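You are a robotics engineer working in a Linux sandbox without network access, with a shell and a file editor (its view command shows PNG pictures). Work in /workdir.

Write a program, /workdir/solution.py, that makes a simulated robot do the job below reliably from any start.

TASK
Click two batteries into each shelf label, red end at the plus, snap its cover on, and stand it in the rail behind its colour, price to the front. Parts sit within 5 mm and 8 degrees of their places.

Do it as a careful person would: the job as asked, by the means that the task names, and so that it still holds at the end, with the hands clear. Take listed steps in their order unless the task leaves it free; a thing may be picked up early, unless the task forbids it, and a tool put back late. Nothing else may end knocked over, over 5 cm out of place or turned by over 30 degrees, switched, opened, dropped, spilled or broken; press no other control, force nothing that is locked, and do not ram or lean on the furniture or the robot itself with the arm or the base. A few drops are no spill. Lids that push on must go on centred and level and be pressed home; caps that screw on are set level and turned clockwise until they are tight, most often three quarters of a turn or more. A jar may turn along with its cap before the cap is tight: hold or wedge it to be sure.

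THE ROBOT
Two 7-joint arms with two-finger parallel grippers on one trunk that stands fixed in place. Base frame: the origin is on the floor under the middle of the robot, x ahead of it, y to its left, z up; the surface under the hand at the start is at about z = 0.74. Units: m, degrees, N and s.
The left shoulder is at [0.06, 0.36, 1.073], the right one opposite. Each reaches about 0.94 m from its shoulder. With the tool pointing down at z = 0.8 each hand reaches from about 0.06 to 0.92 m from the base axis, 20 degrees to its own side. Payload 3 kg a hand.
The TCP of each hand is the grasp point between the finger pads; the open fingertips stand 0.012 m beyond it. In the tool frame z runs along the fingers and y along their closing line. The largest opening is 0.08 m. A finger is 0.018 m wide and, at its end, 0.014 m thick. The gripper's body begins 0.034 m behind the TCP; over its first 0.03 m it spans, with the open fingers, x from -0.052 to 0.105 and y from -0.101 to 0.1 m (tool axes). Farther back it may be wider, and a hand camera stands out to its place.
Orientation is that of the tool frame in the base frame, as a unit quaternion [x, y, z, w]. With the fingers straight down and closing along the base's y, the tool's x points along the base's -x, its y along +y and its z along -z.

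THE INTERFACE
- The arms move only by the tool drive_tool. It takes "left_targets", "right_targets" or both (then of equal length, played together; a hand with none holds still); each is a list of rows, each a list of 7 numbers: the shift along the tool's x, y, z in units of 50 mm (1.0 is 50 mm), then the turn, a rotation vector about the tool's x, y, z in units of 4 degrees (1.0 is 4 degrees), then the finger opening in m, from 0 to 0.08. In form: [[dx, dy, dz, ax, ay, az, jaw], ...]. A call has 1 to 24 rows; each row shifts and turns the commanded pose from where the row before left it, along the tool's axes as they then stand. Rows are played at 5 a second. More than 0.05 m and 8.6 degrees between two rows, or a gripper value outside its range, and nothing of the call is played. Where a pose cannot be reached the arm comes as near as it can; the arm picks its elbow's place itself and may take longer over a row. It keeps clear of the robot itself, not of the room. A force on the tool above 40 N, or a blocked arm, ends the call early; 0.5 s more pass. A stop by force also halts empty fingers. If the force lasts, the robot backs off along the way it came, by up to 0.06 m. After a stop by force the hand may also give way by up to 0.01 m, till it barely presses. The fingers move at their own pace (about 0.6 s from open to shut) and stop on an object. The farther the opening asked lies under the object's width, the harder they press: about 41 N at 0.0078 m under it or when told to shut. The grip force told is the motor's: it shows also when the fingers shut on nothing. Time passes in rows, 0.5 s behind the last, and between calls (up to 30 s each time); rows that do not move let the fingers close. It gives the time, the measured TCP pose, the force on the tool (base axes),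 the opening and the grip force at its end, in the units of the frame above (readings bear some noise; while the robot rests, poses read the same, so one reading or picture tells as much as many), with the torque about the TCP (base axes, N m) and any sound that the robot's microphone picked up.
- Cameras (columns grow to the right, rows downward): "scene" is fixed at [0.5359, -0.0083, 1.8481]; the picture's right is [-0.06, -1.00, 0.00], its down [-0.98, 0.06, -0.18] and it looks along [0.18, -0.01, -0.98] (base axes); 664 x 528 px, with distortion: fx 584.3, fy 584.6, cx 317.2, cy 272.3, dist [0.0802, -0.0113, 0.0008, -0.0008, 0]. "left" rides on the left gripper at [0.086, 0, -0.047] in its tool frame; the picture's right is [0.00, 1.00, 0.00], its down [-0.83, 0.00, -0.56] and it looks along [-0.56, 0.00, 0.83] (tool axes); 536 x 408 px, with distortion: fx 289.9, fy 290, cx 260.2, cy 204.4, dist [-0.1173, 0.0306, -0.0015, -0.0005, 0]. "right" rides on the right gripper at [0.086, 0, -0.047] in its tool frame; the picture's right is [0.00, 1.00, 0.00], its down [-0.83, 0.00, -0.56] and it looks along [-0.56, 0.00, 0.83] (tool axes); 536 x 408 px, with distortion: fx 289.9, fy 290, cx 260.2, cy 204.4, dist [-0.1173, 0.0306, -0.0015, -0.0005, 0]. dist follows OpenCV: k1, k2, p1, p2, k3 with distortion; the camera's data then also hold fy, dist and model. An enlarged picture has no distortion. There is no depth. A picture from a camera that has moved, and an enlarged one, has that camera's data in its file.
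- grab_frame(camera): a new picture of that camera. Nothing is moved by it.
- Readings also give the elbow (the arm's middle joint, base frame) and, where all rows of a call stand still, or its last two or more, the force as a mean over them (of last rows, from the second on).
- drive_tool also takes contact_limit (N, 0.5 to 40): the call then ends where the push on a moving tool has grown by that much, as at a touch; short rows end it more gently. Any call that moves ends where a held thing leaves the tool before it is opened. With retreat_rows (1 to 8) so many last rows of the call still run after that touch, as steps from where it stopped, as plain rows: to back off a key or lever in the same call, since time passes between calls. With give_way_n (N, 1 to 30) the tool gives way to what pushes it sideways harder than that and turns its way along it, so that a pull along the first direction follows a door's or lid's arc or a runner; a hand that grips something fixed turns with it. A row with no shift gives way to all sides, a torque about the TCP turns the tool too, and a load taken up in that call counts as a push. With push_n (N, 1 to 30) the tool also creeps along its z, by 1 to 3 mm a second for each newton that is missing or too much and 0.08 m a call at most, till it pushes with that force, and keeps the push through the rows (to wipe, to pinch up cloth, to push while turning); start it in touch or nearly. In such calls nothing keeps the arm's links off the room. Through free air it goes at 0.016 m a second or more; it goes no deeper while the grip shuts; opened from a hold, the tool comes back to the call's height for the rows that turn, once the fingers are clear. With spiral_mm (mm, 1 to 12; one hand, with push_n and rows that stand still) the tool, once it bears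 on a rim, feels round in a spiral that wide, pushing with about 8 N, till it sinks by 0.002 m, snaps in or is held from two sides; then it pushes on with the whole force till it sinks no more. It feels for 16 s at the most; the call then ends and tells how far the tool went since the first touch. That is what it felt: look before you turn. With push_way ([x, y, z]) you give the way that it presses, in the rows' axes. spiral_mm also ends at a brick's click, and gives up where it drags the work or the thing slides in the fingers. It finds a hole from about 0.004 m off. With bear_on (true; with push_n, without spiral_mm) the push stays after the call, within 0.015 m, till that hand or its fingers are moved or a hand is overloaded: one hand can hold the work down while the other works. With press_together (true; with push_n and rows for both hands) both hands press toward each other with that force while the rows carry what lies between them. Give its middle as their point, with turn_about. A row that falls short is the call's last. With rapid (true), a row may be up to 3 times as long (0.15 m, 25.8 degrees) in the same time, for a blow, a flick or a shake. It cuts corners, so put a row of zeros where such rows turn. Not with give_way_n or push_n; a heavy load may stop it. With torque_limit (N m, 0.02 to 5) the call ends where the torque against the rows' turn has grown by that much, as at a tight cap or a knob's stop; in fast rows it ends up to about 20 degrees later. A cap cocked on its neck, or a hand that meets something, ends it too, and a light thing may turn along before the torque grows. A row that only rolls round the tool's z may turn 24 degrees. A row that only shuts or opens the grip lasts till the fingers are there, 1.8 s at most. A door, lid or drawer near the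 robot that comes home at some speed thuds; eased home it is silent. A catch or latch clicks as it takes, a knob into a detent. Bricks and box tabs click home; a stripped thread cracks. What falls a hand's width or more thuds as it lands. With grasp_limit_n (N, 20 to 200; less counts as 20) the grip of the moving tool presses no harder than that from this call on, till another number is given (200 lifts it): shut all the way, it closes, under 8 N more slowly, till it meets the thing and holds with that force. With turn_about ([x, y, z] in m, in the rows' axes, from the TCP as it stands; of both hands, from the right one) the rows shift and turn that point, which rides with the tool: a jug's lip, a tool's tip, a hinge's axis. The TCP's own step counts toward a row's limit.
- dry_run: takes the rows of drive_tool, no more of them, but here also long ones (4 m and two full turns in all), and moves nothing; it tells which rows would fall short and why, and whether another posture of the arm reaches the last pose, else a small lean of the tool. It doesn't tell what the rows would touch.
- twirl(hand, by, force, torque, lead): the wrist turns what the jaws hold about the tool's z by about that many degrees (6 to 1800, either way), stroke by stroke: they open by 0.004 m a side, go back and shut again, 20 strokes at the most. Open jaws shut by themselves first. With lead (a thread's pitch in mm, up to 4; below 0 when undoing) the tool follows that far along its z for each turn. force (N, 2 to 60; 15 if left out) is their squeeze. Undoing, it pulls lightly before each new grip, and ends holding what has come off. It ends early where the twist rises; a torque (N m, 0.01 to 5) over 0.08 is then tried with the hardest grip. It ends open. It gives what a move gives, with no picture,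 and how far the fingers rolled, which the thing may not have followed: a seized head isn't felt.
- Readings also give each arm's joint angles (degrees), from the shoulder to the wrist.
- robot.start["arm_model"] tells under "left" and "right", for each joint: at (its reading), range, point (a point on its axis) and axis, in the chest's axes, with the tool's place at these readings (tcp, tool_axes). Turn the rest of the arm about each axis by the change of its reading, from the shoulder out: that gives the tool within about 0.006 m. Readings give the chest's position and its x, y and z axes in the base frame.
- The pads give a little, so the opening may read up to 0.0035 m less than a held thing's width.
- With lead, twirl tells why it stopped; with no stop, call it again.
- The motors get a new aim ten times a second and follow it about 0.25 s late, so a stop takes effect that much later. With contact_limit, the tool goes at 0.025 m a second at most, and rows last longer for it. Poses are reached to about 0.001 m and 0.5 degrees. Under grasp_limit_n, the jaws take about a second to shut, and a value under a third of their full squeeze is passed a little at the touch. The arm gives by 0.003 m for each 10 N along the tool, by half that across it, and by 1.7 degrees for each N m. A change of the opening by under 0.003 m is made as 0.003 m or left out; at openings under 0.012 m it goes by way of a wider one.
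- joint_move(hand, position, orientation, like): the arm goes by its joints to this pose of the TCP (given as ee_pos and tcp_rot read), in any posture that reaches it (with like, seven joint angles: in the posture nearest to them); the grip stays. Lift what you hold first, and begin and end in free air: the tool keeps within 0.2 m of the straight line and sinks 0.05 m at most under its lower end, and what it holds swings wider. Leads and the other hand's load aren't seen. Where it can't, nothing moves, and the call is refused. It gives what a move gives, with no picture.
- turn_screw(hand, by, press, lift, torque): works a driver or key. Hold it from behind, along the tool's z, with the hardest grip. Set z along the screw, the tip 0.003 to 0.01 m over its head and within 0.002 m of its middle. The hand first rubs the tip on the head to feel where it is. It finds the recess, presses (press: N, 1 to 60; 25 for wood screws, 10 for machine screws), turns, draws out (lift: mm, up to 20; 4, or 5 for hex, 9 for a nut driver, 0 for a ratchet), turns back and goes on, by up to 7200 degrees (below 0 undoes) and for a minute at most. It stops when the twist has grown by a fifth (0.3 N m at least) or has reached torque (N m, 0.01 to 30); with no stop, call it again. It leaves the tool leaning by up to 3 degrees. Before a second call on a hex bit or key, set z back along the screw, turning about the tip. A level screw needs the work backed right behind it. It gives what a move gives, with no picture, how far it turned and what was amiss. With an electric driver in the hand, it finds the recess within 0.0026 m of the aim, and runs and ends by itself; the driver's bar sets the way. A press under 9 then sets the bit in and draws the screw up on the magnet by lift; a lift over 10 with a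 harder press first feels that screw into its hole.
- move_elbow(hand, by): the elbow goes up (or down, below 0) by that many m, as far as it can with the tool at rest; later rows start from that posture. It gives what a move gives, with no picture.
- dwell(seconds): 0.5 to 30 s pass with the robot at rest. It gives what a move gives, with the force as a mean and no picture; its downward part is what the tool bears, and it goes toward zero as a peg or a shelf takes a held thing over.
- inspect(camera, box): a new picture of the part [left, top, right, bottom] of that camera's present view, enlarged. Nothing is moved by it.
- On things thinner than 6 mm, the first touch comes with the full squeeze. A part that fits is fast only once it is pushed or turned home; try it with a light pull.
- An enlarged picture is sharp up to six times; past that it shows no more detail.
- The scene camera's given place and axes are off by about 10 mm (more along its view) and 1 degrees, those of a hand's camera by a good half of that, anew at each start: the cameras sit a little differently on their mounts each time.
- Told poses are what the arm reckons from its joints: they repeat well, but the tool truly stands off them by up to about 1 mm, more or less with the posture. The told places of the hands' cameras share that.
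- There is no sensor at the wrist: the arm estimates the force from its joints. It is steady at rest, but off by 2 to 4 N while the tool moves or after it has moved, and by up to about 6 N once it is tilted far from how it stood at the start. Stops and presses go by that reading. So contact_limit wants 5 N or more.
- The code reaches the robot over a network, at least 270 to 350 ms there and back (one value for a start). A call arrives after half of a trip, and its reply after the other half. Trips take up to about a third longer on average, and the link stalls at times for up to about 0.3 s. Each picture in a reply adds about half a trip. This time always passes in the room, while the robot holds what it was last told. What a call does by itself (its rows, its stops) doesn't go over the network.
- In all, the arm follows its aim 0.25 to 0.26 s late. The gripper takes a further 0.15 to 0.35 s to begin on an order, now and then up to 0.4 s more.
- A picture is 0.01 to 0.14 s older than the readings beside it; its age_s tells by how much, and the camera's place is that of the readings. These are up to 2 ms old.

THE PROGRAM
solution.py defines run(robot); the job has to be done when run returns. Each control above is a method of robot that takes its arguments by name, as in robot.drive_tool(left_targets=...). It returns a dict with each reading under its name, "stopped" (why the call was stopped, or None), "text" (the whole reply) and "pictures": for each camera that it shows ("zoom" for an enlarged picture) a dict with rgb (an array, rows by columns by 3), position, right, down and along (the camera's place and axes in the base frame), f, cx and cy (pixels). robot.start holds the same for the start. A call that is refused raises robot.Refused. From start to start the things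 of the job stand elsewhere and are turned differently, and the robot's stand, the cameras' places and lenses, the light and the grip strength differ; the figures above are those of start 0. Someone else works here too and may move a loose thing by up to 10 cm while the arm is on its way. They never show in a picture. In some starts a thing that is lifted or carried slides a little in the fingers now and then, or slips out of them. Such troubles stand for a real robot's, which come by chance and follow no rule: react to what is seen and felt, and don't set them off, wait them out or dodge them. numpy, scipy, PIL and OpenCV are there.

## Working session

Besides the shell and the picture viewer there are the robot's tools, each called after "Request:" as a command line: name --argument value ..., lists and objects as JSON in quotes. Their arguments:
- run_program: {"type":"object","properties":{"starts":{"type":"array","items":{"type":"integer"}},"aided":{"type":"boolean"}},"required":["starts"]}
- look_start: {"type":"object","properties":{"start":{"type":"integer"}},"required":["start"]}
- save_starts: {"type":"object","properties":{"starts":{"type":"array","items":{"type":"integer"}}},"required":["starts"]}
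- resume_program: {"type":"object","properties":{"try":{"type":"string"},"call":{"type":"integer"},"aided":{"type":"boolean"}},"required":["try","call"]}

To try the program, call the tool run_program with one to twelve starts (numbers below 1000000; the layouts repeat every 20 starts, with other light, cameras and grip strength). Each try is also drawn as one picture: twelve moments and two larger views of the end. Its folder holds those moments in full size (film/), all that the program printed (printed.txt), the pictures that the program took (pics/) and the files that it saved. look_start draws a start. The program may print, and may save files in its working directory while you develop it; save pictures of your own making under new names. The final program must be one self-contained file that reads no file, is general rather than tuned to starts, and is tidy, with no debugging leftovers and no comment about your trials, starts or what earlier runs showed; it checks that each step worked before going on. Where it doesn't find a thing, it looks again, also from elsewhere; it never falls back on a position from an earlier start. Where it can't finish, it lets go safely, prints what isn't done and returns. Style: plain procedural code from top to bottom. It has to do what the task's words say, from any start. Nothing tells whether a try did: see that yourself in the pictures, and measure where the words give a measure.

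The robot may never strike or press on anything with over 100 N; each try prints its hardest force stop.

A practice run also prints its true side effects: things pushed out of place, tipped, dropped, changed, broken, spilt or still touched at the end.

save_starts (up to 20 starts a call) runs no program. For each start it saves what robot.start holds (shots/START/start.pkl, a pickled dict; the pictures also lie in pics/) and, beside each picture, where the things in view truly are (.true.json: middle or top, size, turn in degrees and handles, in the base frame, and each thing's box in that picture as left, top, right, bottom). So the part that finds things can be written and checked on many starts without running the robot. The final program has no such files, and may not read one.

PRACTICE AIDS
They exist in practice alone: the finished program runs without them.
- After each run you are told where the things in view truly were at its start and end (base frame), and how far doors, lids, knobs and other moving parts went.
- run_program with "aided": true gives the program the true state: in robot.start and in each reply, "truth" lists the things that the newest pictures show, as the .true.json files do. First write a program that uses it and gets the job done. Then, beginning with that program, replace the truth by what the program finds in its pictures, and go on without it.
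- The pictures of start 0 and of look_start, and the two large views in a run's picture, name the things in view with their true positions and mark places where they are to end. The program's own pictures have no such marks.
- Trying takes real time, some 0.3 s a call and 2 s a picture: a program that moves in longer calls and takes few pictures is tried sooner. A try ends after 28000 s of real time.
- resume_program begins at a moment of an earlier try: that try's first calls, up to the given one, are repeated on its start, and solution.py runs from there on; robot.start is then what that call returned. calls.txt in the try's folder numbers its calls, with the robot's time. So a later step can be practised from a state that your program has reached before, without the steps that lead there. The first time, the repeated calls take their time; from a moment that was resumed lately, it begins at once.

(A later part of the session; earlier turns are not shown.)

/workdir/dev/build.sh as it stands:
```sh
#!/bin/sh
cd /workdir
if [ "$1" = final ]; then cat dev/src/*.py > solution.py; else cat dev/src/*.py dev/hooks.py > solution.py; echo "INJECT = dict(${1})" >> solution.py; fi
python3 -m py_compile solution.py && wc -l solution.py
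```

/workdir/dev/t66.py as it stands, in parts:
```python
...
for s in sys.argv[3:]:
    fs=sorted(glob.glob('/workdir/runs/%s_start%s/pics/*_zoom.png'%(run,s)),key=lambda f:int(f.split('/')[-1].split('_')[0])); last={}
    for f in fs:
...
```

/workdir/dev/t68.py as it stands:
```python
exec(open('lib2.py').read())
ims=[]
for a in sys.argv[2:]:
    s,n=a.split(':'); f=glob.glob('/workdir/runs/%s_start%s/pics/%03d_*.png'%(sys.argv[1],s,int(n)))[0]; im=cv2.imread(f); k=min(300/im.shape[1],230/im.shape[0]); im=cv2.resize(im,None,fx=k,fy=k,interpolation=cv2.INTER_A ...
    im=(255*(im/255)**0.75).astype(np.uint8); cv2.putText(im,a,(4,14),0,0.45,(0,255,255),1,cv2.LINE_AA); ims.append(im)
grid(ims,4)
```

View /workdir/m1.png

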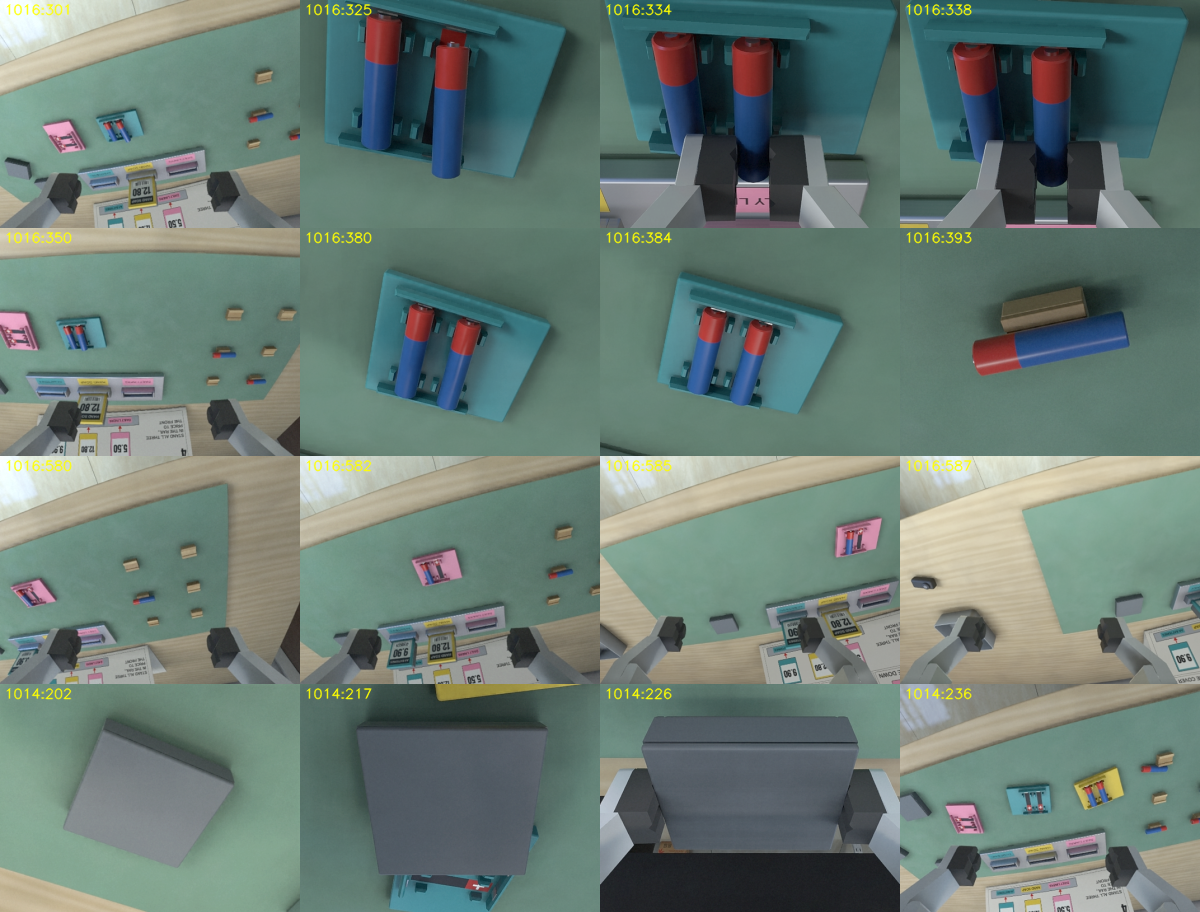

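Request:
run_program --starts '[1024,1025,1026,1027,1028,1029,1030,1031,1032,1035,1039,1040]'

```text
start 1024: the program ran to its end; ended at 895 s after 456 calls; force stops 0; side effects: none; picture: runs/058_start1024/film.png
truly, at the start (base frame, m): shelf label middle [0.536, -0.26, 0.755], turned 90.0 degrees; shelf label middle [0.538, -0.016, 0.755], turned -140.0 degrees; shelf label middle [0.537, -0.128, 0.755], turned -91.0 degrees; battery middle [0.663, 0.21, 0.761], turned -90.0 degrees; battery middle [0.663, 0.11, 0.761], turned 90.0 degrees; battery cover middle [0.666, -0.438, 0.755], turned -69.0 degrees; battery middle [0.583, 0.21, 0.761], turned 90.0 degrees; battery middle [0.583, 0.11, 0.761], turned -90.0 degrees; battery cover middle [0.575, -0.503, 0.755], turned 61.0 degrees; battery middle [0.503, 0.21, 0.761], turned -90.0 degrees; battery middle [0.503, 0.11, 0.761], turned 90.0 degrees; battery cover middle [0.493, -0.41, 0.755], turned -90.0 degrees; green kit board middle [0.583, -0.15, 0.749], turned -90.0 degrees; label rail middle [0.678, -0.15, 0.761], turned -90.0 degrees; shelf label leaflet middle [0.905, -0.194, 0.873], turned -88.0 degrees
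truly, at the end (base frame, m): shelf label middle [0.683, -0.055, 0.798], turned 90.0 degrees; shelf label middle [0.683, -0.15, 0.798], turned 90.0 degrees; shelf label middle [0.683, -0.245, 0.798], turned 90.0 degrees; battery middle [0.689, -0.055, 0.795], turned 90.0 degrees; battery middle [0.69, -0.055, 0.816], turned 90.0 degrees; battery cover middle [0.691, -0.055, 0.806], turned -90.0 degrees; battery middle [0.689, -0.245, 0.795], turned 90.0 degrees; battery middle [0.69, -0.245, 0.816], turned 90.0 degrees; battery cover middle [0.691, -0.245, 0.806], turned -90.0 degrees; battery cover middle [0.691, -0.15, 0.805], turned -90.0 degrees; green kit board middle [0.583, -0.15, 0.749], turned -90.0 degrees; label rail middle [0.678, -0.15, 0.761], turned -90.0 degrees
Looking again: the teal label is not where it was.

start 1025: the program ran to its end; ended at 817 s after 432 calls; force stops 0; side effects: none; picture: runs/058_start1025/film.png
truly, at the start (base frame, m): shelf label middle [0.586, -0.26, 0.755], turned 90.0 degrees; shelf label middle [0.596, -0.054, 0.755], turned -2.0 degrees; shelf label middle [0.586, -0.15, 0.755], turned 90.0 degrees; battery middle [0.713, 0.21, 0.761], turned -90.0 degrees; battery middle [0.713, 0.11, 0.761], turned 90.0 degrees; battery cover middle [0.732, -0.427, 0.755], turned 31.0 degrees; battery middle [0.633, 0.21, 0.761], turned 90.0 degrees; battery middle [0.633, 0.11, 0.761], turned -90.0 degrees; battery cover middle [0.634, -0.453, 0.755], turned 15.0 degrees; battery middle [0.553, 0.21, 0.761], turned -90.0 degrees; battery middle [0.553, 0.11, 0.761], turned 90.0 degrees; battery cover middle [0.543, -0.41, 0.755], turned -90.0 degrees; green kit board middle [0.633, -0.15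, 0.749], turned -90.0 degrees; label rail middle [0.728, -0.15, 0.761], turned -90.0 degrees
truly, at the end (base frame, m): shelf label middle [0.733, -0.055, 0.798], turned 90.0 degrees; shelf label middle [0.733, -0.15, 0.798], turned 90.0 degrees; shelf label middle [0.734, -0.245, 0.798], turned 90.0 degrees; battery middle [0.739, -0.055, 0.795], turned 90.0 degrees; battery middle [0.74, -0.055, 0.816], turned 90.0 degrees; battery cover middle [0.741, -0.055, 0.806], turned -90.0 degrees; battery middle [0.739, -0.245, 0.795], turned 90.0 degrees; battery middle [0.739, -0.15, 0.795], turned 90.0 degrees; battery cover middle [0.742, -0.245, 0.806], turned -90.0 degrees; battery middle [0.74, -0.245, 0.816], turned 90.0 degrees; battery middle [0.74, -0.15, 0.816], turned 90.0 degrees; battery cover middle [0.742, -0.15, 0.806], turned -90.0 degrees; green kit board middle [0.633, -0.15, 0.749], turned -90.0 degrees

start 1026: the program ran to its end; ended at 815 s after 423 calls; force stops 0; side effects: none; picture: runs/058_start1026/film.png
truly, at the start (base frame, m): shelf label middle [0.573, -0.234, 0.755], turned 67.0 degrees; shelf label middle [0.594, -0.009, 0.755], turned 65.0 degrees; shelf label middle [0.586, -0.15, 0.755], turned 90.0 degrees; battery middle [0.713, 0.21, 0.761], turned -90.0 degrees; battery middle [0.713, 0.11, 0.761], turned 90.0 degrees; battery cover middle [0.73, -0.434, 0.755], turned 8.0 degrees; battery middle [0.633, 0.21, 0.761], turned 90.0 degrees; battery middle [0.633, 0.11, 0.761], turned -90.0 degrees; battery cover middle [0.639, -0.547, 0.755], turned -61.0 degrees; battery middle [0.553, 0.21, 0.761], turned -90.0 degrees; battery middle [0.553, 0.11, 0.761], turned 90.0 degrees; battery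 cover middle [0.557, -0.42, 0.755], turned -114.0 degrees; green kit board middle [0.633, -0.15, 0.749], turned -90.0 degrees; label rail middle [0.728, -0.15, 0.761], turned -90.0 degrees
truly, at the end (base frame, m): shelf label middle [0.733, -0.055, 0.798], turned 90.0 degrees; shelf label middle [0.733, -0.15, 0.798], turned 90.0 degrees; shelf label middle [0.733, -0.244, 0.798], turned 90.0 degrees; battery middle [0.739, -0.055, 0.795], turned 90.0 degrees; battery middle [0.74, -0.055, 0.816], turned 90.0 degrees; battery cover middle [0.741, -0.244, 0.806], turned -90.0 degrees; battery middle [0.739, -0.244, 0.795], turned 90.0 degrees; battery middle [0.739, -0.15, 0.795], turned 90.0 degrees; battery cover middle [0.741, -0.055, 0.806], turned -90.0 degrees; battery middle [0.74, -0.244, 0.816], turned 90.0 degrees; battery middle [0.74, -0.15, 0.816], turned 90.0 degrees; battery cover middle [0.741, -0.15, 0.806], turned 90.0 degrees; green kit board middle [0.633, -0.15, 0.749], turned -90.0 degrees

start 1027: the program ran to its end; ended at 907 s after 460 calls; force stops 0; side effects: none; picture: runs/058_start1027/film.png
truly, at the start (base frame, m): shelf label middle [0.536, -0.26, 0.755], turned 90.0 degrees; shelf label middle [0.536, -0.04, 0.755], turned 90.0 degrees; shelf label middle [0.539, -0.126, 0.755], turned 84.0 degrees; battery middle [0.663, 0.21, 0.761], turned -90.0 degrees; battery middle [0.663, 0.11, 0.761], turned 90.0 degrees; battery cover middle [0.689, -0.444, 0.755], turned 21.0 degrees; battery middle [0.583, 0.21, 0.761], turned 90.0 degrees; battery middle [0.583, 0.11, 0.761], turned -90.0 degrees; battery cover middle [0.583, -0.51, 0.755], turned -90.0 degrees; battery middle [0.503, 0.21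, 0.761], turned -90.0 degrees; battery middle [0.503, 0.11, 0.761], turned 90.0 degrees; battery cover middle [0.476, -0.425, 0.755], turned -166.0 degrees; green kit board middle [0.583, -0.15, 0.749], turned -90.0 degrees; label rail middle [0.678, -0.15, 0.761], turned -90.0 degrees; shelf label leaflet middle [0.929, -0.195, 0.873], turned -82.0 degrees
truly, at the end (base frame, m): shelf label middle [0.683, -0.055, 0.798], turned 90.0 degrees; shelf label middle [0.683, -0.15, 0.798], turned 90.0 degrees; shelf label middle [0.683, -0.246, 0.798], turned 90.0 degrees; battery middle [0.689, -0.055, 0.795], turned 90.0 degrees; battery middle [0.69, -0.055, 0.816], turned 90.0 degrees; battery cover middle [0.691, -0.055, 0.806], turned -90.0 degrees; battery middle [0.689, -0.246, 0.795], turned 90.0 degrees; battery middle [0.69, -0.246, 0.816], turned 90.0 degrees; battery cover middle [0.691, -0.246, 0.806], turned -90.0 degrees; battery middle [0.689, -0.15, 0.795], turned 90.0 degrees; battery middle [0.69, -0.15, 0.816], turned 90.0 degrees; battery cover middle [0.691, -0.15, 0.806], turned 90.0 degrees; green kit board middle [0.583, -0.15, 0.749], turned -90.0 degrees; label rail middle [0.678, -0.15, 0.761], turned -90.0 degrees
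Looking again: the cover is not where it was.

start 1028: the program ran to its end; ended at 840 s after 424 calls; force stops 0; side effects: none; picture: runs/058_start1028/film.png
truly, at the start (base frame, m): shelf label middle [0.487, -0.182, 0.755], turned -87.0 degrees; shelf label middle [0.505, 0.046, 0.755], turned -20.0 degrees; shelf label middle [0.486, -0.1, 0.755], turned 90.0 degrees; battery middle [0.613, 0.26, 0.761], turned -90.0 degrees; battery middle [0.613, 0.16, 0.761], turned 90.0 degrees; battery cover middle [0.605, -0.351, 0.755], turned -13.0 degrees; battery middle [0.533, 0.26, 0.761], turned 90.0 degrees; battery middle [0.533, 0.16, 0.761], turned -90.0 degrees; battery cover middle [0.523, -0.511, 0.755], turned 32.0 degrees; battery middle [0.453, 0.26, 0.761], turned -90.0 degrees; battery middle [0.453, 0.16, 0.761], turned 90.0 degrees; battery cover middle [0.443, -0.36, 0.755], turned -90.0 degrees; green kit board middle [0.533, -0.1, 0.749], turned -90.0 degrees; label rail middle [0.628, -0.1, 0.761], turned -90.0 degrees; shelf label leaflet middle [0.856, -0.01, 0.873], turned -81.0 degrees
truly, at the end (base frame, m): shelf label middle [0.633, -0.005, 0.798], turned 90.0 degrees; shelf label middle [0.633, -0.1, 0.798], turned 90.0 degrees; shelf label middle [0.633, -0.194, 0.798], turned 90.0 degrees; battery middle [0.639, -0.005, 0.795], turned 90.0 degrees; battery middle [0.64, -0.005, 0.816], turned 90.0 degrees; battery cover middle [0.642, -0.194, 0.806], turned -90.0 degrees; battery middle [0.639, -0.194, 0.795], turned 90.0 degrees; battery middle [0.639, -0.1, 0.795], turned 90.0 degrees; battery cover middle [0.641, -0.005, 0.806], turned -90.0 degrees; battery middle [0.64, -0.194, 0.816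], turned 90.0 degrees; battery middle [0.64, -0.1, 0.816], turned 90.0 degrees; battery cover middle [0.641, -0.1, 0.806], turned -90.0 degrees; green kit board middle [0.533, -0.1, 0.749], turned -90.0 degrees

start 1029: the program ran to its end; ended at 790 s after 422 calls; force stops 0; side effects: none; picture: runs/058_start1029/film.png
truly, at the start (base frame, m): shelf label middle [0.636, -0.31, 0.755], turned 90.0 degrees; shelf label middle [0.643, -0.07, 0.755], turned -57.0 degrees; shelf label middle [0.659, -0.207, 0.755], turned -163.0 degrees; battery middle [0.763, 0.16, 0.761], turned -90.0 degrees; battery middle [0.763, 0.06, 0.761], turned 90.0 degrees; battery cover middle [0.761, -0.489, 0.755], turned -24.0 degrees; battery middle [0.683, 0.16, 0.761], turned 90.0 degrees; battery middle [0.683, 0.06, 0.761], turned -90.0 degrees; battery cover middle [0.682, -0.608, 0.755], turned -88.0 degrees; battery middle [0.603, 0.16, 0.761], turned -90.0 degrees; battery middle [0.603, 0.06, 0.761], turned 90.0 degrees; battery cover middle [0.609, -0.467, 0.755], turned -95.0 degrees; green kit board middle [0.683, -0.2, 0.749], turned -90.0 degrees; label rail middle [0.778, -0.2, 0.761], turned -90.0 degrees
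truly, at the end (base frame, m): shelf label middle [0.783, -0.104, 0.798], turned 90.0 degrees; shelf label middle [0.783, -0.2, 0.798], turned 90.0 degrees; shelf label middle [0.783, -0.295, 0.798], turned 90.0 degrees; battery middle [0.79, -0.104, 0.816], turned 90.0 degrees; battery middle [0.789, -0.104, 0.795], turned 90.0 degrees; battery cover middle [0.791, -0.295, 0.806], turned -90.0 degrees; battery middle [0.789, -0.295, 0.795], turned 90.0 degrees; battery middle [0.79, -0.295, 0.816], turned 90.0 degrees; battery cover middle [0.791, -0.104, 0.806], turned -90.0 degrees; battery middle [0.789, -0.2, 0.795], turned 90.0 degrees; battery middle [0.79, -0.2, 0.816], turned 90.0 degrees; battery cover middle [0.791, -0.2, 0.806], turned -90.0 degrees; green kit board middle [0.683, -0.2, 0.749], turned -90.0 degrees

start 1030: the program ran to its end; ended at 779 s after 420 calls; force stops 0; side effects: none; picture: runs/058_start1030/film.png
truly, at the start (base frame, m): shelf label middle [0.586, -0.21, 0.755], turned 90.0 degrees; shelf label middle [0.575, -0.015, 0.755], turned -79.0 degrees; shelf label middle [0.586, -0.1, 0.755], turned 90.0 degrees; battery middle [0.713, 0.26, 0.761], turned -90.0 degrees; battery middle [0.713, 0.16, 0.761], turned 90.0 degrees; battery cover middle [0.723, -0.36, 0.755], turned -90.0 degrees; battery middle [0.633, 0.26, 0.761], turned 90.0 degrees; battery middle [0.633, 0.16, 0.761], turned -90.0 degrees; battery cover middle [0.62, -0.4, 0.755], turned 178.0 degrees; battery middle [0.553, 0.26, 0.761], turned -90.0 degrees; battery middle [0.553, 0.16, 0.761], turned 90.0 degrees; battery cover middle [0.543, -0.36, 0.755], turned -90.0 degrees; green kit board middle [0.633, -0.1, 0.749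], turned -90.0 degrees; label rail middle [0.728, -0.1, 0.761], turned -90.0 degrees
truly, at the end (base frame, m): shelf label middle [0.733, -0.005, 0.798], turned 90.0 degrees; shelf label middle [0.733, -0.1, 0.798], turned 90.0 degrees; shelf label middle [0.733, -0.194, 0.798], turned 90.0 degrees; battery middle [0.739, -0.005, 0.795], turned 90.0 degrees; battery middle [0.74, -0.005, 0.816], turned 90.0 degrees; battery cover middle [0.741, -0.005, 0.805], turned -90.0 degrees; battery middle [0.739, -0.194, 0.795], turned 90.0 degrees; battery middle [0.741, -0.194, 0.816], turned 91.0 degrees; battery cover middle [0.742, -0.194, 0.805], turned 90.0 degrees; battery middle [0.739, -0.1, 0.795], turned 90.0 degrees; battery middle [0.74, -0.1, 0.816], turned 90.0 degrees; battery cover middle [0.741, -0.1, 0.805], turned -90.0 degrees; security tag middle [0.548, -0.79, 0.75], turned -110.0 degrees

start 1031: the program ran to its end; ended at 795 s after 420 calls; force stops 0; side effects: none; picture: runs/058_start1031/film.png
truly, at the start (base frame, m): shelf label middle [0.586, -0.36, 0.755], turned 90.0 degrees; shelf label middle [0.589, -0.162, 0.755], turned 167.0 degrees; shelf label middle [0.601, -0.251, 0.755], turned 86.0 degrees; battery middle [0.713, 0.11, 0.761], turned -90.0 degrees; battery middle [0.713, 0.01, 0.761], turned 90.0 degrees; battery cover middle [0.723, -0.51, 0.755], turned -90.0 degrees; battery middle [0.633, 0.11, 0.761], turned 90.0 degrees; battery middle [0.633, 0.01, 0.761], turned -90.0 degrees; battery cover middle [0.641, -0.586, 0.755], turned -131.0 degrees; battery middle [0.553, 0.11, 0.761], turned -90.0 degrees; battery middle [0.553, 0.01, 0.761], turned 90.0 degrees; battery cover middle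 [0.543, -0.51, 0.755], turned -90.0 degrees; green kit board middle [0.633, -0.25, 0.749], turned -90.0 degrees; label rail middle [0.728, -0.25, 0.761], turned -90.0 degrees
truly, at the end (base frame, m): shelf label middle [0.733, -0.156, 0.798], turned 90.0 degrees; shelf label middle [0.733, -0.25, 0.798], turned 90.0 degrees; shelf label middle [0.733, -0.345, 0.798], turned 90.0 degrees; battery middle [0.739, -0.156, 0.795], turned 90.0 degrees; battery middle [0.74, -0.156, 0.816], turned 90.0 degrees; battery cover middle [0.741, -0.156, 0.806], turned -90.0 degrees; battery middle [0.739, -0.345, 0.795], turned 90.0 degrees; battery middle [0.74, -0.345, 0.816], turned 90.0 degrees; battery cover middle [0.741, -0.345, 0.806], turned 90.0 degrees; battery middle [0.739, -0.25, 0.795], turned 90.0 degrees; battery middle [0.74, -0.25, 0.816], turned 90.0 degrees; battery cover middle [0.741, -0.25, 0.805], turned -90.0 degrees; green kit board middle [0.633, -0.25, 0.749], turned -90.0 degrees; label rail middle [0.728, -0.25, 0.761], turned -90.0 degrees

start 1032: the program ran to its end; ended at 1209 s after 617 calls; force stops 0; side effects: none; picture: runs/058_start1032/film.png
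truly, at the start (base frame, m): shelf label middle [0.686, -0.26, 0.755], turned 90.0 degrees; shelf label middle [0.676, -0.011, 0.755], turned 119.0 degrees; shelf label middle [0.688, -0.144, 0.755], turned 63.0 degrees; battery middle [0.813, 0.21, 0.761], turned -90.0 degrees; battery middle [0.813, 0.11, 0.761], turned 90.0 degrees; battery cover middle [0.823, -0.41, 0.755], turned -90.0 degrees; battery middle [0.733, 0.21, 0.761], turned 90.0 degrees; battery middle [0.733, 0.11, 0.761], turned -90.0 degrees; battery cover middle [0.742, -0.451, 0.755], turned 3.0 degrees; battery middle [0.653, 0.21, 0.761], turned -90.0 degrees; battery middle [0.653, 0.11, 0.761], turned 90.0 degrees; battery cover middle [0.643, -0.41, 0.755], turned -90.0 degrees; green kit board middle [0.733, -0.15, 0.749], turned -90.0 degrees
truly, at the end (base frame, m): shelf label middle [0.833, -0.054, 0.798], turned 90.0 degrees; shelf label middle [0.833, -0.149, 0.798], turned 90.0 degrees; shelf label middle [0.833, -0.245, 0.798], turned 90.0 degrees; battery middle [0.839, -0.245, 0.795], turned 90.0 degrees; battery middle [0.839, -0.054, 0.795], turned 90.0 degrees; battery cover middle [0.841, -0.054, 0.806], turned -90.0 degrees; battery middle [0.84, -0.245, 0.816], turned 90.0 degrees; battery middle [0.839, -0.149, 0.795], turned 90.0 degrees; battery cover middle [0.841, -0.245, 0.806], turned -90.0 degrees; battery middle [0.84, -0.149, 0.816], turned 90.0 degrees; battery middle [0.84, -0.054, 0.816], turned 90.0 degrees; battery cover middle [0.841, -0.149, 0.806], turned 90.0 degrees
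Looking again: the fingers met something on the way to the yellow label.
Looking again: the battery has slipped out of the left hand.
Looking again: the cover has slipped out of the right hand.

start 1035: the program ran to its end; ended at 881 s after 465 calls; force stops 0; side effects: none; picture: runs/058_start1035/film.png
truly, at the start (base frame, m): shelf label middle [0.686, -0.21, 0.755], turned 90.0 degrees; shelf label middle [0.681, -0.004, 0.755], turned -92.0 degrees; shelf label middle [0.705, -0.103, 0.755], turned 140.0 degrees; battery middle [0.813, 0.26, 0.761], turned -90.0 degrees; battery middle [0.813, 0.16, 0.761], turned 90.0 degrees; battery cover middle [0.823, -0.36, 0.755], turned -90.0 degrees; battery middle [0.733, 0.26, 0.761], turned 90.0 degrees; battery middle [0.733, 0.16, 0.761], turned -90.0 degrees; battery cover middle [0.723, -0.396, 0.755], turned -9.0 degrees; battery middle [0.653, 0.26, 0.761], turned -90.0 degrees; battery middle [0.653, 0.16, 0.761], turned 90.0 degrees; battery cover middle [0.643, -0.36, 0.755], turned -90.0 degrees; green kit board middle [0.733, -0.1, 0.749], turned -90.0 degrees; label rail middle [0.828, -0.1, 0.761], turned -90.0 degrees
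truly, at the end (base frame, m): shelf label middle [0.833, -0.006, 0.798], turned 90.0 degrees; shelf label middle [0.833, -0.1, 0.798], turned 90.0 degrees; shelf label middle [0.833, -0.196, 0.798], turned 90.0 degrees; battery middle [0.84, -0.006, 0.816], turned 90.0 degrees; battery middle [0.839, -0.006, 0.795], turned 90.0 degrees; battery cover middle [0.841, -0.006, 0.806], turned -90.0 degrees; battery middle [0.839, -0.196, 0.795], turned 90.0 degrees; battery middle [0.84, -0.196, 0.816], turned 90.0 degrees; battery cover middle [0.841, -0.196, 0.806], turned -90.0 degrees; battery middle [0.839, -0.1, 0.795], turned 90.0 degrees; battery middle [0.84, -0.1, 0.816], turned 90.0 degrees; battery cover middle [0.841, -0.1, 0.806], turned -90.0 degrees
Looking again: the fingers met something on the way to the yellow label.

start 1039: the program ran to its end; ended at 770 s after 421 calls; force stops 0; side effects: none; picture: runs/058_start1039/film.png
truly, at the start (base frame, m): shelf label middle [0.686, -0.26, 0.755], turned 90.0 degrees; shelf label middle [0.7, -0.066, 0.755], turned -178.0 degrees; shelf label middle [0.686, -0.15, 0.755], turned 90.0 degrees; battery middle [0.813, 0.21, 0.761], turned -90.0 degrees; battery middle [0.813, 0.11, 0.761], turned 90.0 degrees; battery cover middle [0.823, -0.41, 0.755], turned -90.0 degrees; battery middle [0.733, 0.21, 0.761], turned 90.0 degrees; battery middle [0.733, 0.11, 0.761], turned -90.0 degrees; battery cover middle [0.743, -0.539, 0.755], turned -104.0 degrees; battery middle [0.653, 0.21, 0.761], turned -90.0 degrees; battery middle [0.653, 0.11, 0.761], turned 90.0 degrees; battery cover middle [0.643, -0.41, 0.755], turned -90.0 degrees; green kit board middle [0.733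, -0.15, 0.749], turned -90.0 degrees; label rail middle [0.828, -0.15, 0.761], turned -90.0 degrees
truly, at the end (base frame, m): shelf label middle [0.833, -0.055, 0.798], turned 90.0 degrees; shelf label middle [0.833, -0.15, 0.798], turned 90.0 degrees; shelf label middle [0.833, -0.244, 0.798], turned 90.0 degrees; battery middle [0.84, -0.055, 0.816], turned 90.0 degrees; battery middle [0.839, -0.055, 0.795], turned 90.0 degrees; battery cover middle [0.841, -0.055, 0.806], turned -90.0 degrees; battery middle [0.839, -0.244, 0.795], turned 90.0 degrees; battery middle [0.84, -0.244, 0.816], turned 90.0 degrees; battery cover middle [0.842, -0.244, 0.806], turned 90.0 degrees; battery middle [0.839, -0.15, 0.795], turned 90.0 degrees; battery middle [0.84, -0.15, 0.816], turned 90.0 degrees; battery cover middle [0.841, -0.15, 0.806], turned -90.0 degrees

start 1040: the program ran to its end; ended at 900 s after 442 calls; force stops 0; side effects: none; picture: runs/058_start1040/film.png
truly, at the start (base frame, m): shelf label middle [0.699, -0.201, 0.755], turned 154.0 degrees; shelf label middle [0.7, 0.026, 0.755], turned 81.0 degrees; shelf label middle [0.686, -0.1, 0.755], turned 90.0 degrees; battery middle [0.813, 0.26, 0.761], turned -90.0 degrees; battery middle [0.813, 0.16, 0.761], turned 90.0 degrees; battery cover middle [0.826, -0.377, 0.755], turned 46.0 degrees; battery middle [0.733, 0.26, 0.761], turned 90.0 degrees; battery middle [0.733, 0.16, 0.761], turned -90.0 degrees; battery cover middle [0.733, -0.46, 0.755], turned -90.0 degrees; battery middle [0.653, 0.26, 0.761], turned -90.0 degrees; battery middle [0.653, 0.16, 0.761], turned 90.0 degrees; battery cover middle [0.643, -0.36, 0.755], turned -90.0 degrees; green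 kit board middle [0.733, -0.1, 0.749], turned -90.0 degrees; label rail middle [0.828, -0.1, 0.761], turned -90.0 degrees
truly, at the end (base frame, m): shelf label middle [0.832, -0.004, 0.798], turned 90.0 degrees; shelf label middle [0.832, -0.101, 0.798], turned 90.0 degrees; shelf label middle [0.832, -0.194, 0.798], turned 90.0 degrees; battery cover middle [0.84, -0.004, 0.806], turned -90.0 degrees; battery cover middle [0.84, -0.194, 0.805], turned -90.0 degrees; battery cover middle [0.84, -0.101, 0.805], turned -90.0 degrees
Looking again: the pink label does not stand in the rail.
```

```bash
cd /workdir; md5sum solution.py; cd dev; python3 t66.py 058 m1.png 1024 1025 1026 1027 1028 1029 & python3 t66.py 058 m2.png 1030 1031 1032 1035 1039 1040; wait; cd ..; for s in 1032 1035; do echo "== $s"; ls runs/058_start$s/pics | grep png | sort -n | sed 's/_zoom.png/z/; s/_left.png/L/; s/_right.png/R/; s/_scene.png/S/' | head -42 | tr '\n' ' '; echo; done; ls runs/058_start1040/pics | grep png | sort -n | sed 's/_zoom.png/z/; s/_left.png/L/; s/_right.png/R/; s/_scene.png/S/' | tail -18 | tr '\n' ' '
```

```text
ba4071cce6c00bc8892f0ad7cd2fb2e6  solution.py
== 1032
000L 000R 000S 001S 002L 003R 007L 009L 013R 016R 019z 021z 024z 026z 029z 032z 036z 039z 041z 044z 046z 050z 054z 064L 066L 070R 072R 075z 077z 082z 085z 087z 090z 093z 095z 098z 100z 102z 104z 108z 117z 127z 
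== 1035
000L 000R 000S 001S 002L 003R 007L 009L 013R 016R 019z 021z 024z 026z 029z 032z 036z 039z 041z 044z 046z 050z 053z 061L 064L 067R 070R 073z 075z 077z 079z 082z 084z 088z 090z 092z 094z 097z 099z 101z 110z 119z 
399z 401z 411z 419z 430z 433z 443z 456z 464z 466z 470L 472L 475R 478R 480z 482z 484z 486z 
```

View /workdir/m1.png

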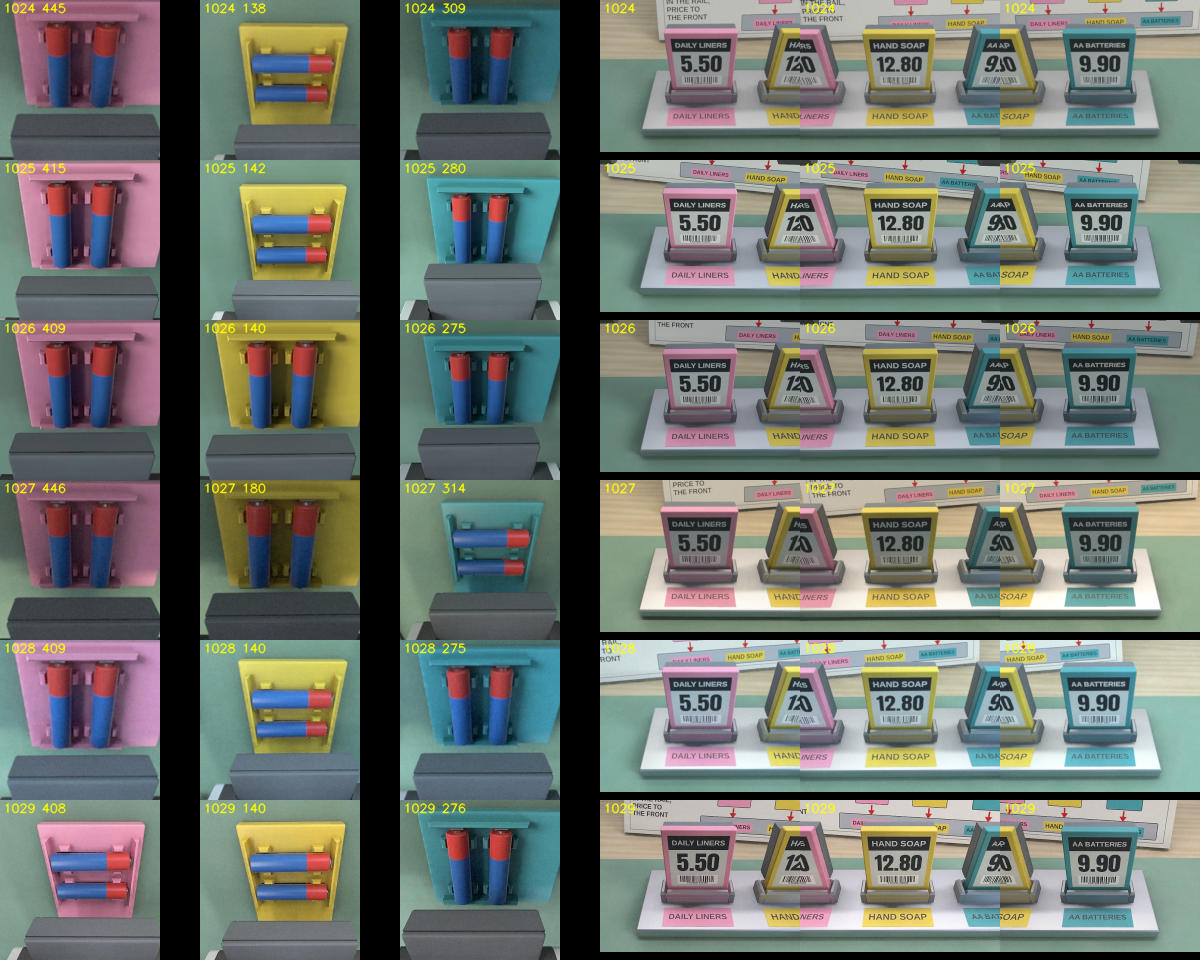

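View /workdir/m2.png

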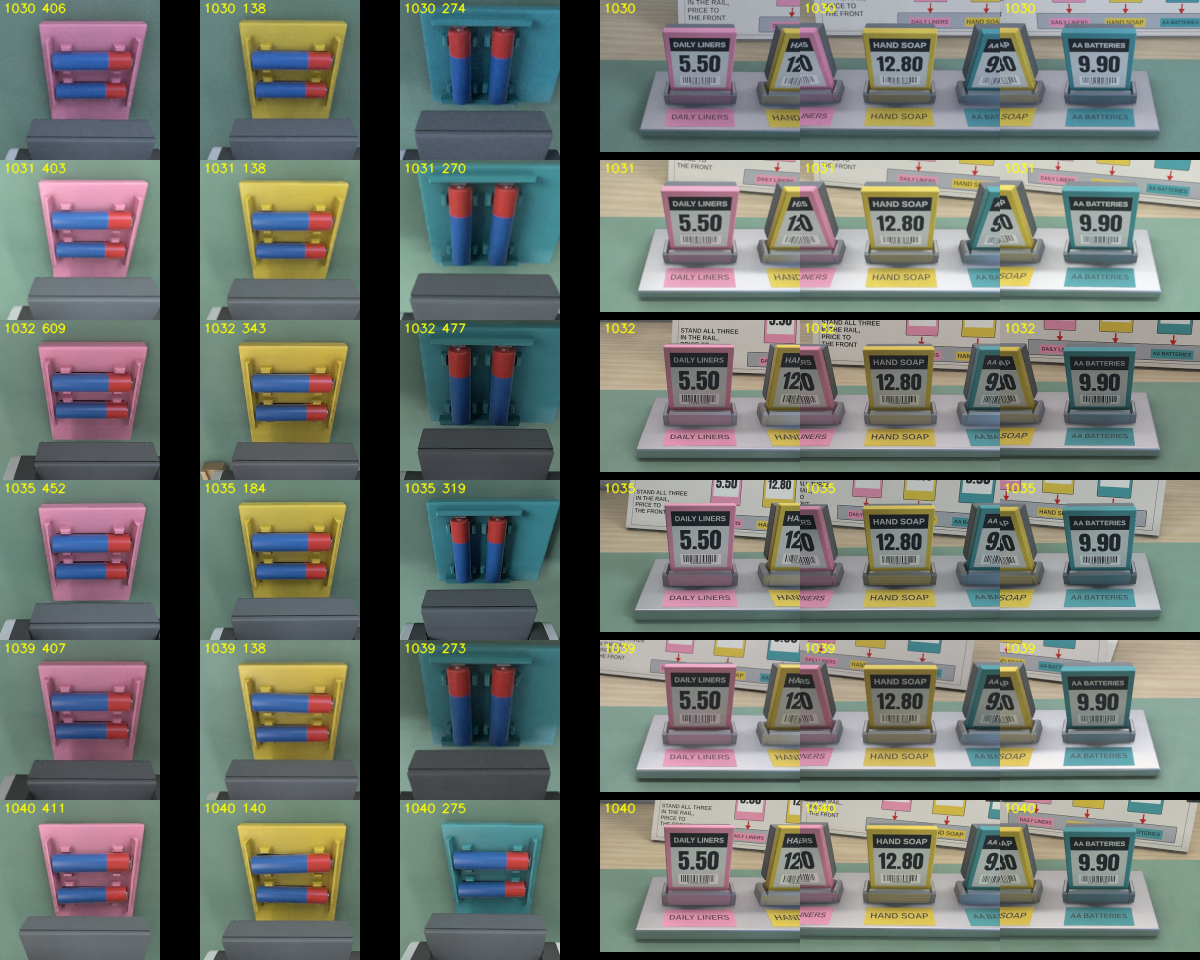

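```bash
cd /workdir/dev; python3 t68.py 058 1032:9 1032:54 1032:66 1032:104 1035:9 1035:53 1035:64 1035:101 1040:456 1040:464 1040:466 1040:480
```

```text
(no output)
```

View /workdir/m1.png

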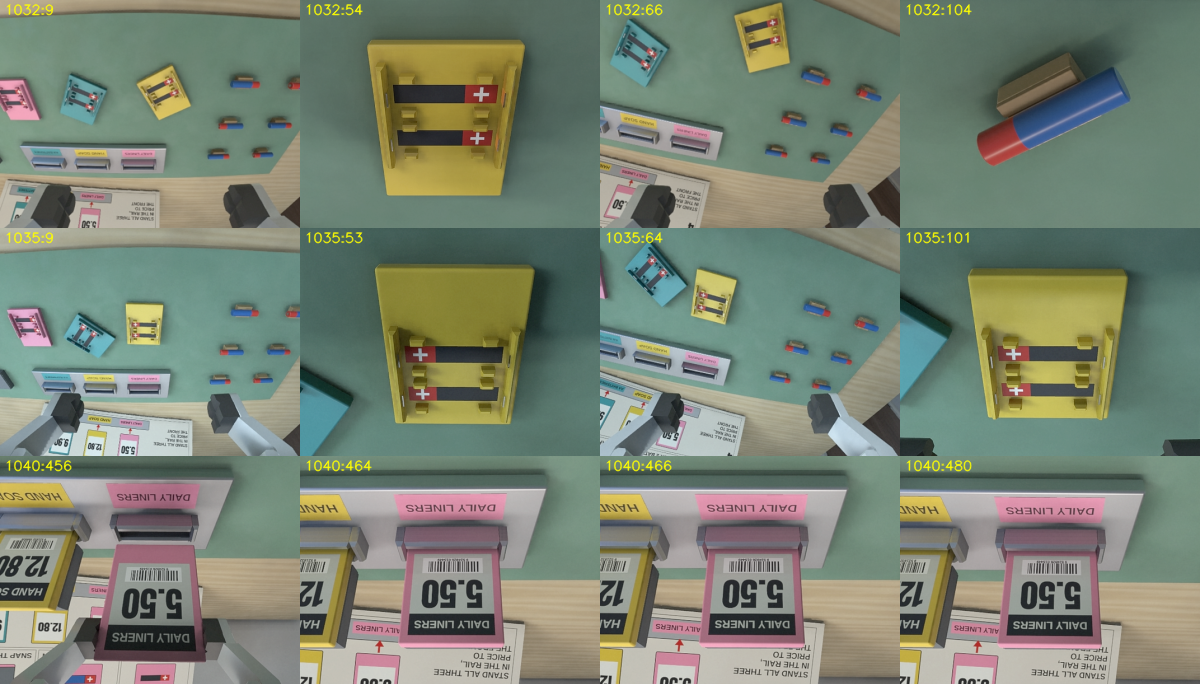

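```bash
cd /workdir; grep -h " stands " runs/04[89]_*/log.txt runs/05[45]_*/log.txt | sed 's/.*rel \[//; s/\] \[/ /; s/\]//' | python3 -c "
import sys,numpy as np
a=np.array([[float(x) for x in l.split()] for l in sys.stdin]); np.set_printoptions(precision=2,suppress=True)
print(len(a),'share',np.percentile(a[:,6],(0,2,10,50)),'shift',np.percentile(np.linalg.norm(a[:,:3],axis=1),(50,90,98,100)),'turn',np.percentile(np.linalg.norm(a[:,3:6],axis=1),(50,90,98,100)))"; sh dev/build.sh
```

```text
175 share [0.71 0.78 0.8  0.85] shift [2.19 2.73 3.38 3.79] turn [3.61 4.   4.11 4.22]
1721 solution.py
```

Request:
run_program --starts '[1040]' --aided true

```text
start 1040: the program ran to its end; ended at 2325 s after 733 calls; force stops 0; side effects: none; picture: runs/059_start1040/film.png
truly, at the start (base frame, m): shelf label middle [0.699, -0.201, 0.755], turned 154.0 degrees; shelf label middle [0.7, 0.026, 0.755], turned 81.0 degrees; shelf label middle [0.686, -0.1, 0.755], turned 90.0 degrees; battery middle [0.813, 0.26, 0.761], turned -90.0 degrees; battery middle [0.813, 0.16, 0.761], turned 90.0 degrees; battery cover middle [0.826, -0.377, 0.755], turned 46.0 degrees; battery middle [0.733, 0.26, 0.761], turned 90.0 degrees; battery middle [0.733, 0.16, 0.761], turned -90.0 degrees; battery cover middle [0.733, -0.46, 0.755], turned -90.0 degrees; battery middle [0.653, 0.26, 0.761], turned -90.0 degrees; battery middle [0.653, 0.16, 0.761], turned 90.0 degrees; battery cover middle [0.643, -0.36, 0.755], turned -90.0 degrees; green kit board middle [0.733, -0.1, 0.749], turned -90.0 degrees; label rail middle [0.828, -0.1, 0.761], turned -90.0 degrees
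truly, at the end (base frame, m): shelf label middle [0.832, -0.005, 0.798], turned 90.0 degrees; shelf label middle [0.832, -0.099, 0.798], turned 90.0 degrees; shelf label middle [0.832, -0.194, 0.798], turned 90.0 degrees; battery cover middle [0.84, -0.005, 0.805], turned -90.0 degrees; battery cover middle [0.84, -0.194, 0.806], turned -90.0 degrees; battery cover middle [0.84, -0.099, 0.806], turned -90.0 degrees
Looking again: the pink label does not stand in the rail.
Looking again: no hand could take the pink label where it lay.
Looking again: no hand could take the pink label where it lay.
Looking again: the pink label does not stand in the rail.
Looking again: the pink label does not stand in the rail.
Looking again: no hand could take the pink label where it lay.
Looking again: no hand could take the pink label where it lay.
Looking again: no hand could take the pink label where it lay.
Looking again: no hand could take the pink label where it lay.
Looking again: no hand could take the pink label where it lay.
Looking again: the pink label does not stand in the rail.
Looking again: no hand could take the pink label where it lay.
Looking again: no hand could take the pink label where it lay.
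Looking again: no hand could take the pink label where it lay.
Looking again: no hand could take the pink label where it lay.
Looking again: no hand could take the pink label where it lay.
Looking again: no hand could take the pink label where it lay.
Looking again: no hand could take the pink label where it lay.
Looking again: the pink label does not stand in the rail.
Looking again: no hand could take the pink label where it lay.
Looking again: no hand could take the pink label where it lay.
Looking again: no hand could take the pink label where it lay.
Looking again: no hand could take the pink label where it lay.
Looking again: no hand could take the pink label where it lay.
Not done: the pink label has 2 batteries and its cover, and does not stand in the rail.
calls 733 looks 188 time 2324.7 cpu 1321
```

```bash
cd /workdir; cp dev/final_056.py solution.py; f=runs/059_start1040/log.txt; grep " stands \|SETBACK the pink label does not" $f | cut -c1-170 | head -9; grep -A400 -m1 "SETBACK the pink label does not" $f | grep "pink label\|slide_clear\|feel\|closed" | cut -c1-150 | head -22; grep -B3 "SETBACK the pink label does not" $f | grep " look " | cut -c1-40; grep calibrated $f | cut -c1-90
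```

```text
[166 346s]   stands [822.3 -99.5 797.    0.5  90.    0. ] err [-3.2 -0.4 -1. ] trueyaw 90.0 tilt 93 rel [ 1.4  0.2  3.7 -0.1  2.5 -0.2] [0.79]
[293 578s]   stands [ 822.2 -194.6  797.     0.4   90.     0. ] err [-3.3 -0.5 -1. ] trueyaw 90.0 tilt 93 rel [ 1.3  0.3  3.4 -0.1  2.9 -0.3] [0.83]
[425 823s] !! SETBACK the pink label does not stand in the rail [1.0, 0.89, 0.81, 0.81, 0.81]
[464 1007s] !! SETBACK the pink label does not stand in the rail [1.0, 0.97, 0.79, 0.81, 0.81]
[477 1062s]   stands [817.2  -4.8 797.    1.   90.    0. ] err [-7.3  0.3 -1. ] trueyaw 90.0 tilt 93 rel [ 1.7  0.2  4.3 -0.3  2.7  0. ] [0.81]
[479 1065s] !! SETBACK the pink label does not stand in the rail [1.0, 0.88, 0.82, 0.82, 0.82]
[558 1435s]   stands [818.5  -5.  797.    0.8  90.    0. ] err [-6.   0.1 -1. ] trueyaw 90.0 tilt 93 rel [ 1.3 -0.1  4.  -0.2  2.8 -0. ] [0.81]
[560 1438s] !! SETBACK the pink label does not stand in the rail [1.0, 0.94, 0.81, 0.81, 0.81]
[665 1943s] !! SETBACK the pink label does not stand in the rail [1.0, 0.88, 0.81, 0.8, 0.8]
[425 823s] !! SETBACK the pink label does not stand in the rail [1.0, 0.89, 0.81, 0.81, 0.81]
      pink label [860.5  -4.  767.8  85.9] 
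[438 878s] !! SETBACK the pink label is not where it was [0.33, 0.32, 0.25, 0.23, 0.42, 0.29]
[438 878s] == lay_out pink label
[438 878s] == slide_clear pink label
[438 878s] !! SETBACK no hand could take the pink label where it lay [0.33, 0.32, 0.25, 0.23, 0.42, 0.29]
      pink label [865.  -33.5 780.9  94.6] 
[451 943s] !! SETBACK the pink label is not where it was [0.0, 0.0, 0.18, 0.0, 0.16, 0.13]
[451 943s] == lay_out pink label
[451 943s] == slide_clear pink label
[451 943s] !! SETBACK no hand could take the pink label where it lay [0.0, 0.0, 0.18, 0.0, 0.16, 0.13]
[462 972s] == check_standing pink label
[464 1007s] !! SETBACK the pink label does not stand in the rail [1.0, 0.97, 0.79, 0.81, 0.81]
[475 1029s] == check_standing pink label
[477 1062s] == check_standing pink label
[479 1065s] !! SETBACK the pink label does not stand in the rail [1.0, 0.88, 0.82, 0.82, 0.82]
      pink label [825.8  -6.5 798.5 176.7] 
[493 1122s] !! SETBACK the pink label is not where it was [0.0, 0.0, 0.41, 0.31, 0.23, 0.2]
[493 1122s] == lay_out pink label
[493 1122s] == slide_clear pink label
[493 1122s] !! SETBACK no hand could take the pink label where it lay [0.0, 0.0, 0.41, 0.31, 0.23, 0.2]
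      pink label [826.6  -6.9 794.6 172.5] 
[425 823s] look 71 right q [ 30.  48.  -
[464 1007s] look 86 right q [ 36.  49. -
[479 1065s] look 92 right q [ 44.  50. -
[560 1438s] look 123 right q [ 20.  49. 
[665 1943s] look 163 right q [ 16.  50. 
[25 52s] calibrated right [ 84.4   7.3 -48.5  89.9  -0.6 -34. ] level 745.4 [0.99, 0.99, 0
[39 90s] calibrated left [ 78.2  -2.6 -34.4  89.4   0.4 -34.4] level 748.6 [0.98, 0.98, 0.
```

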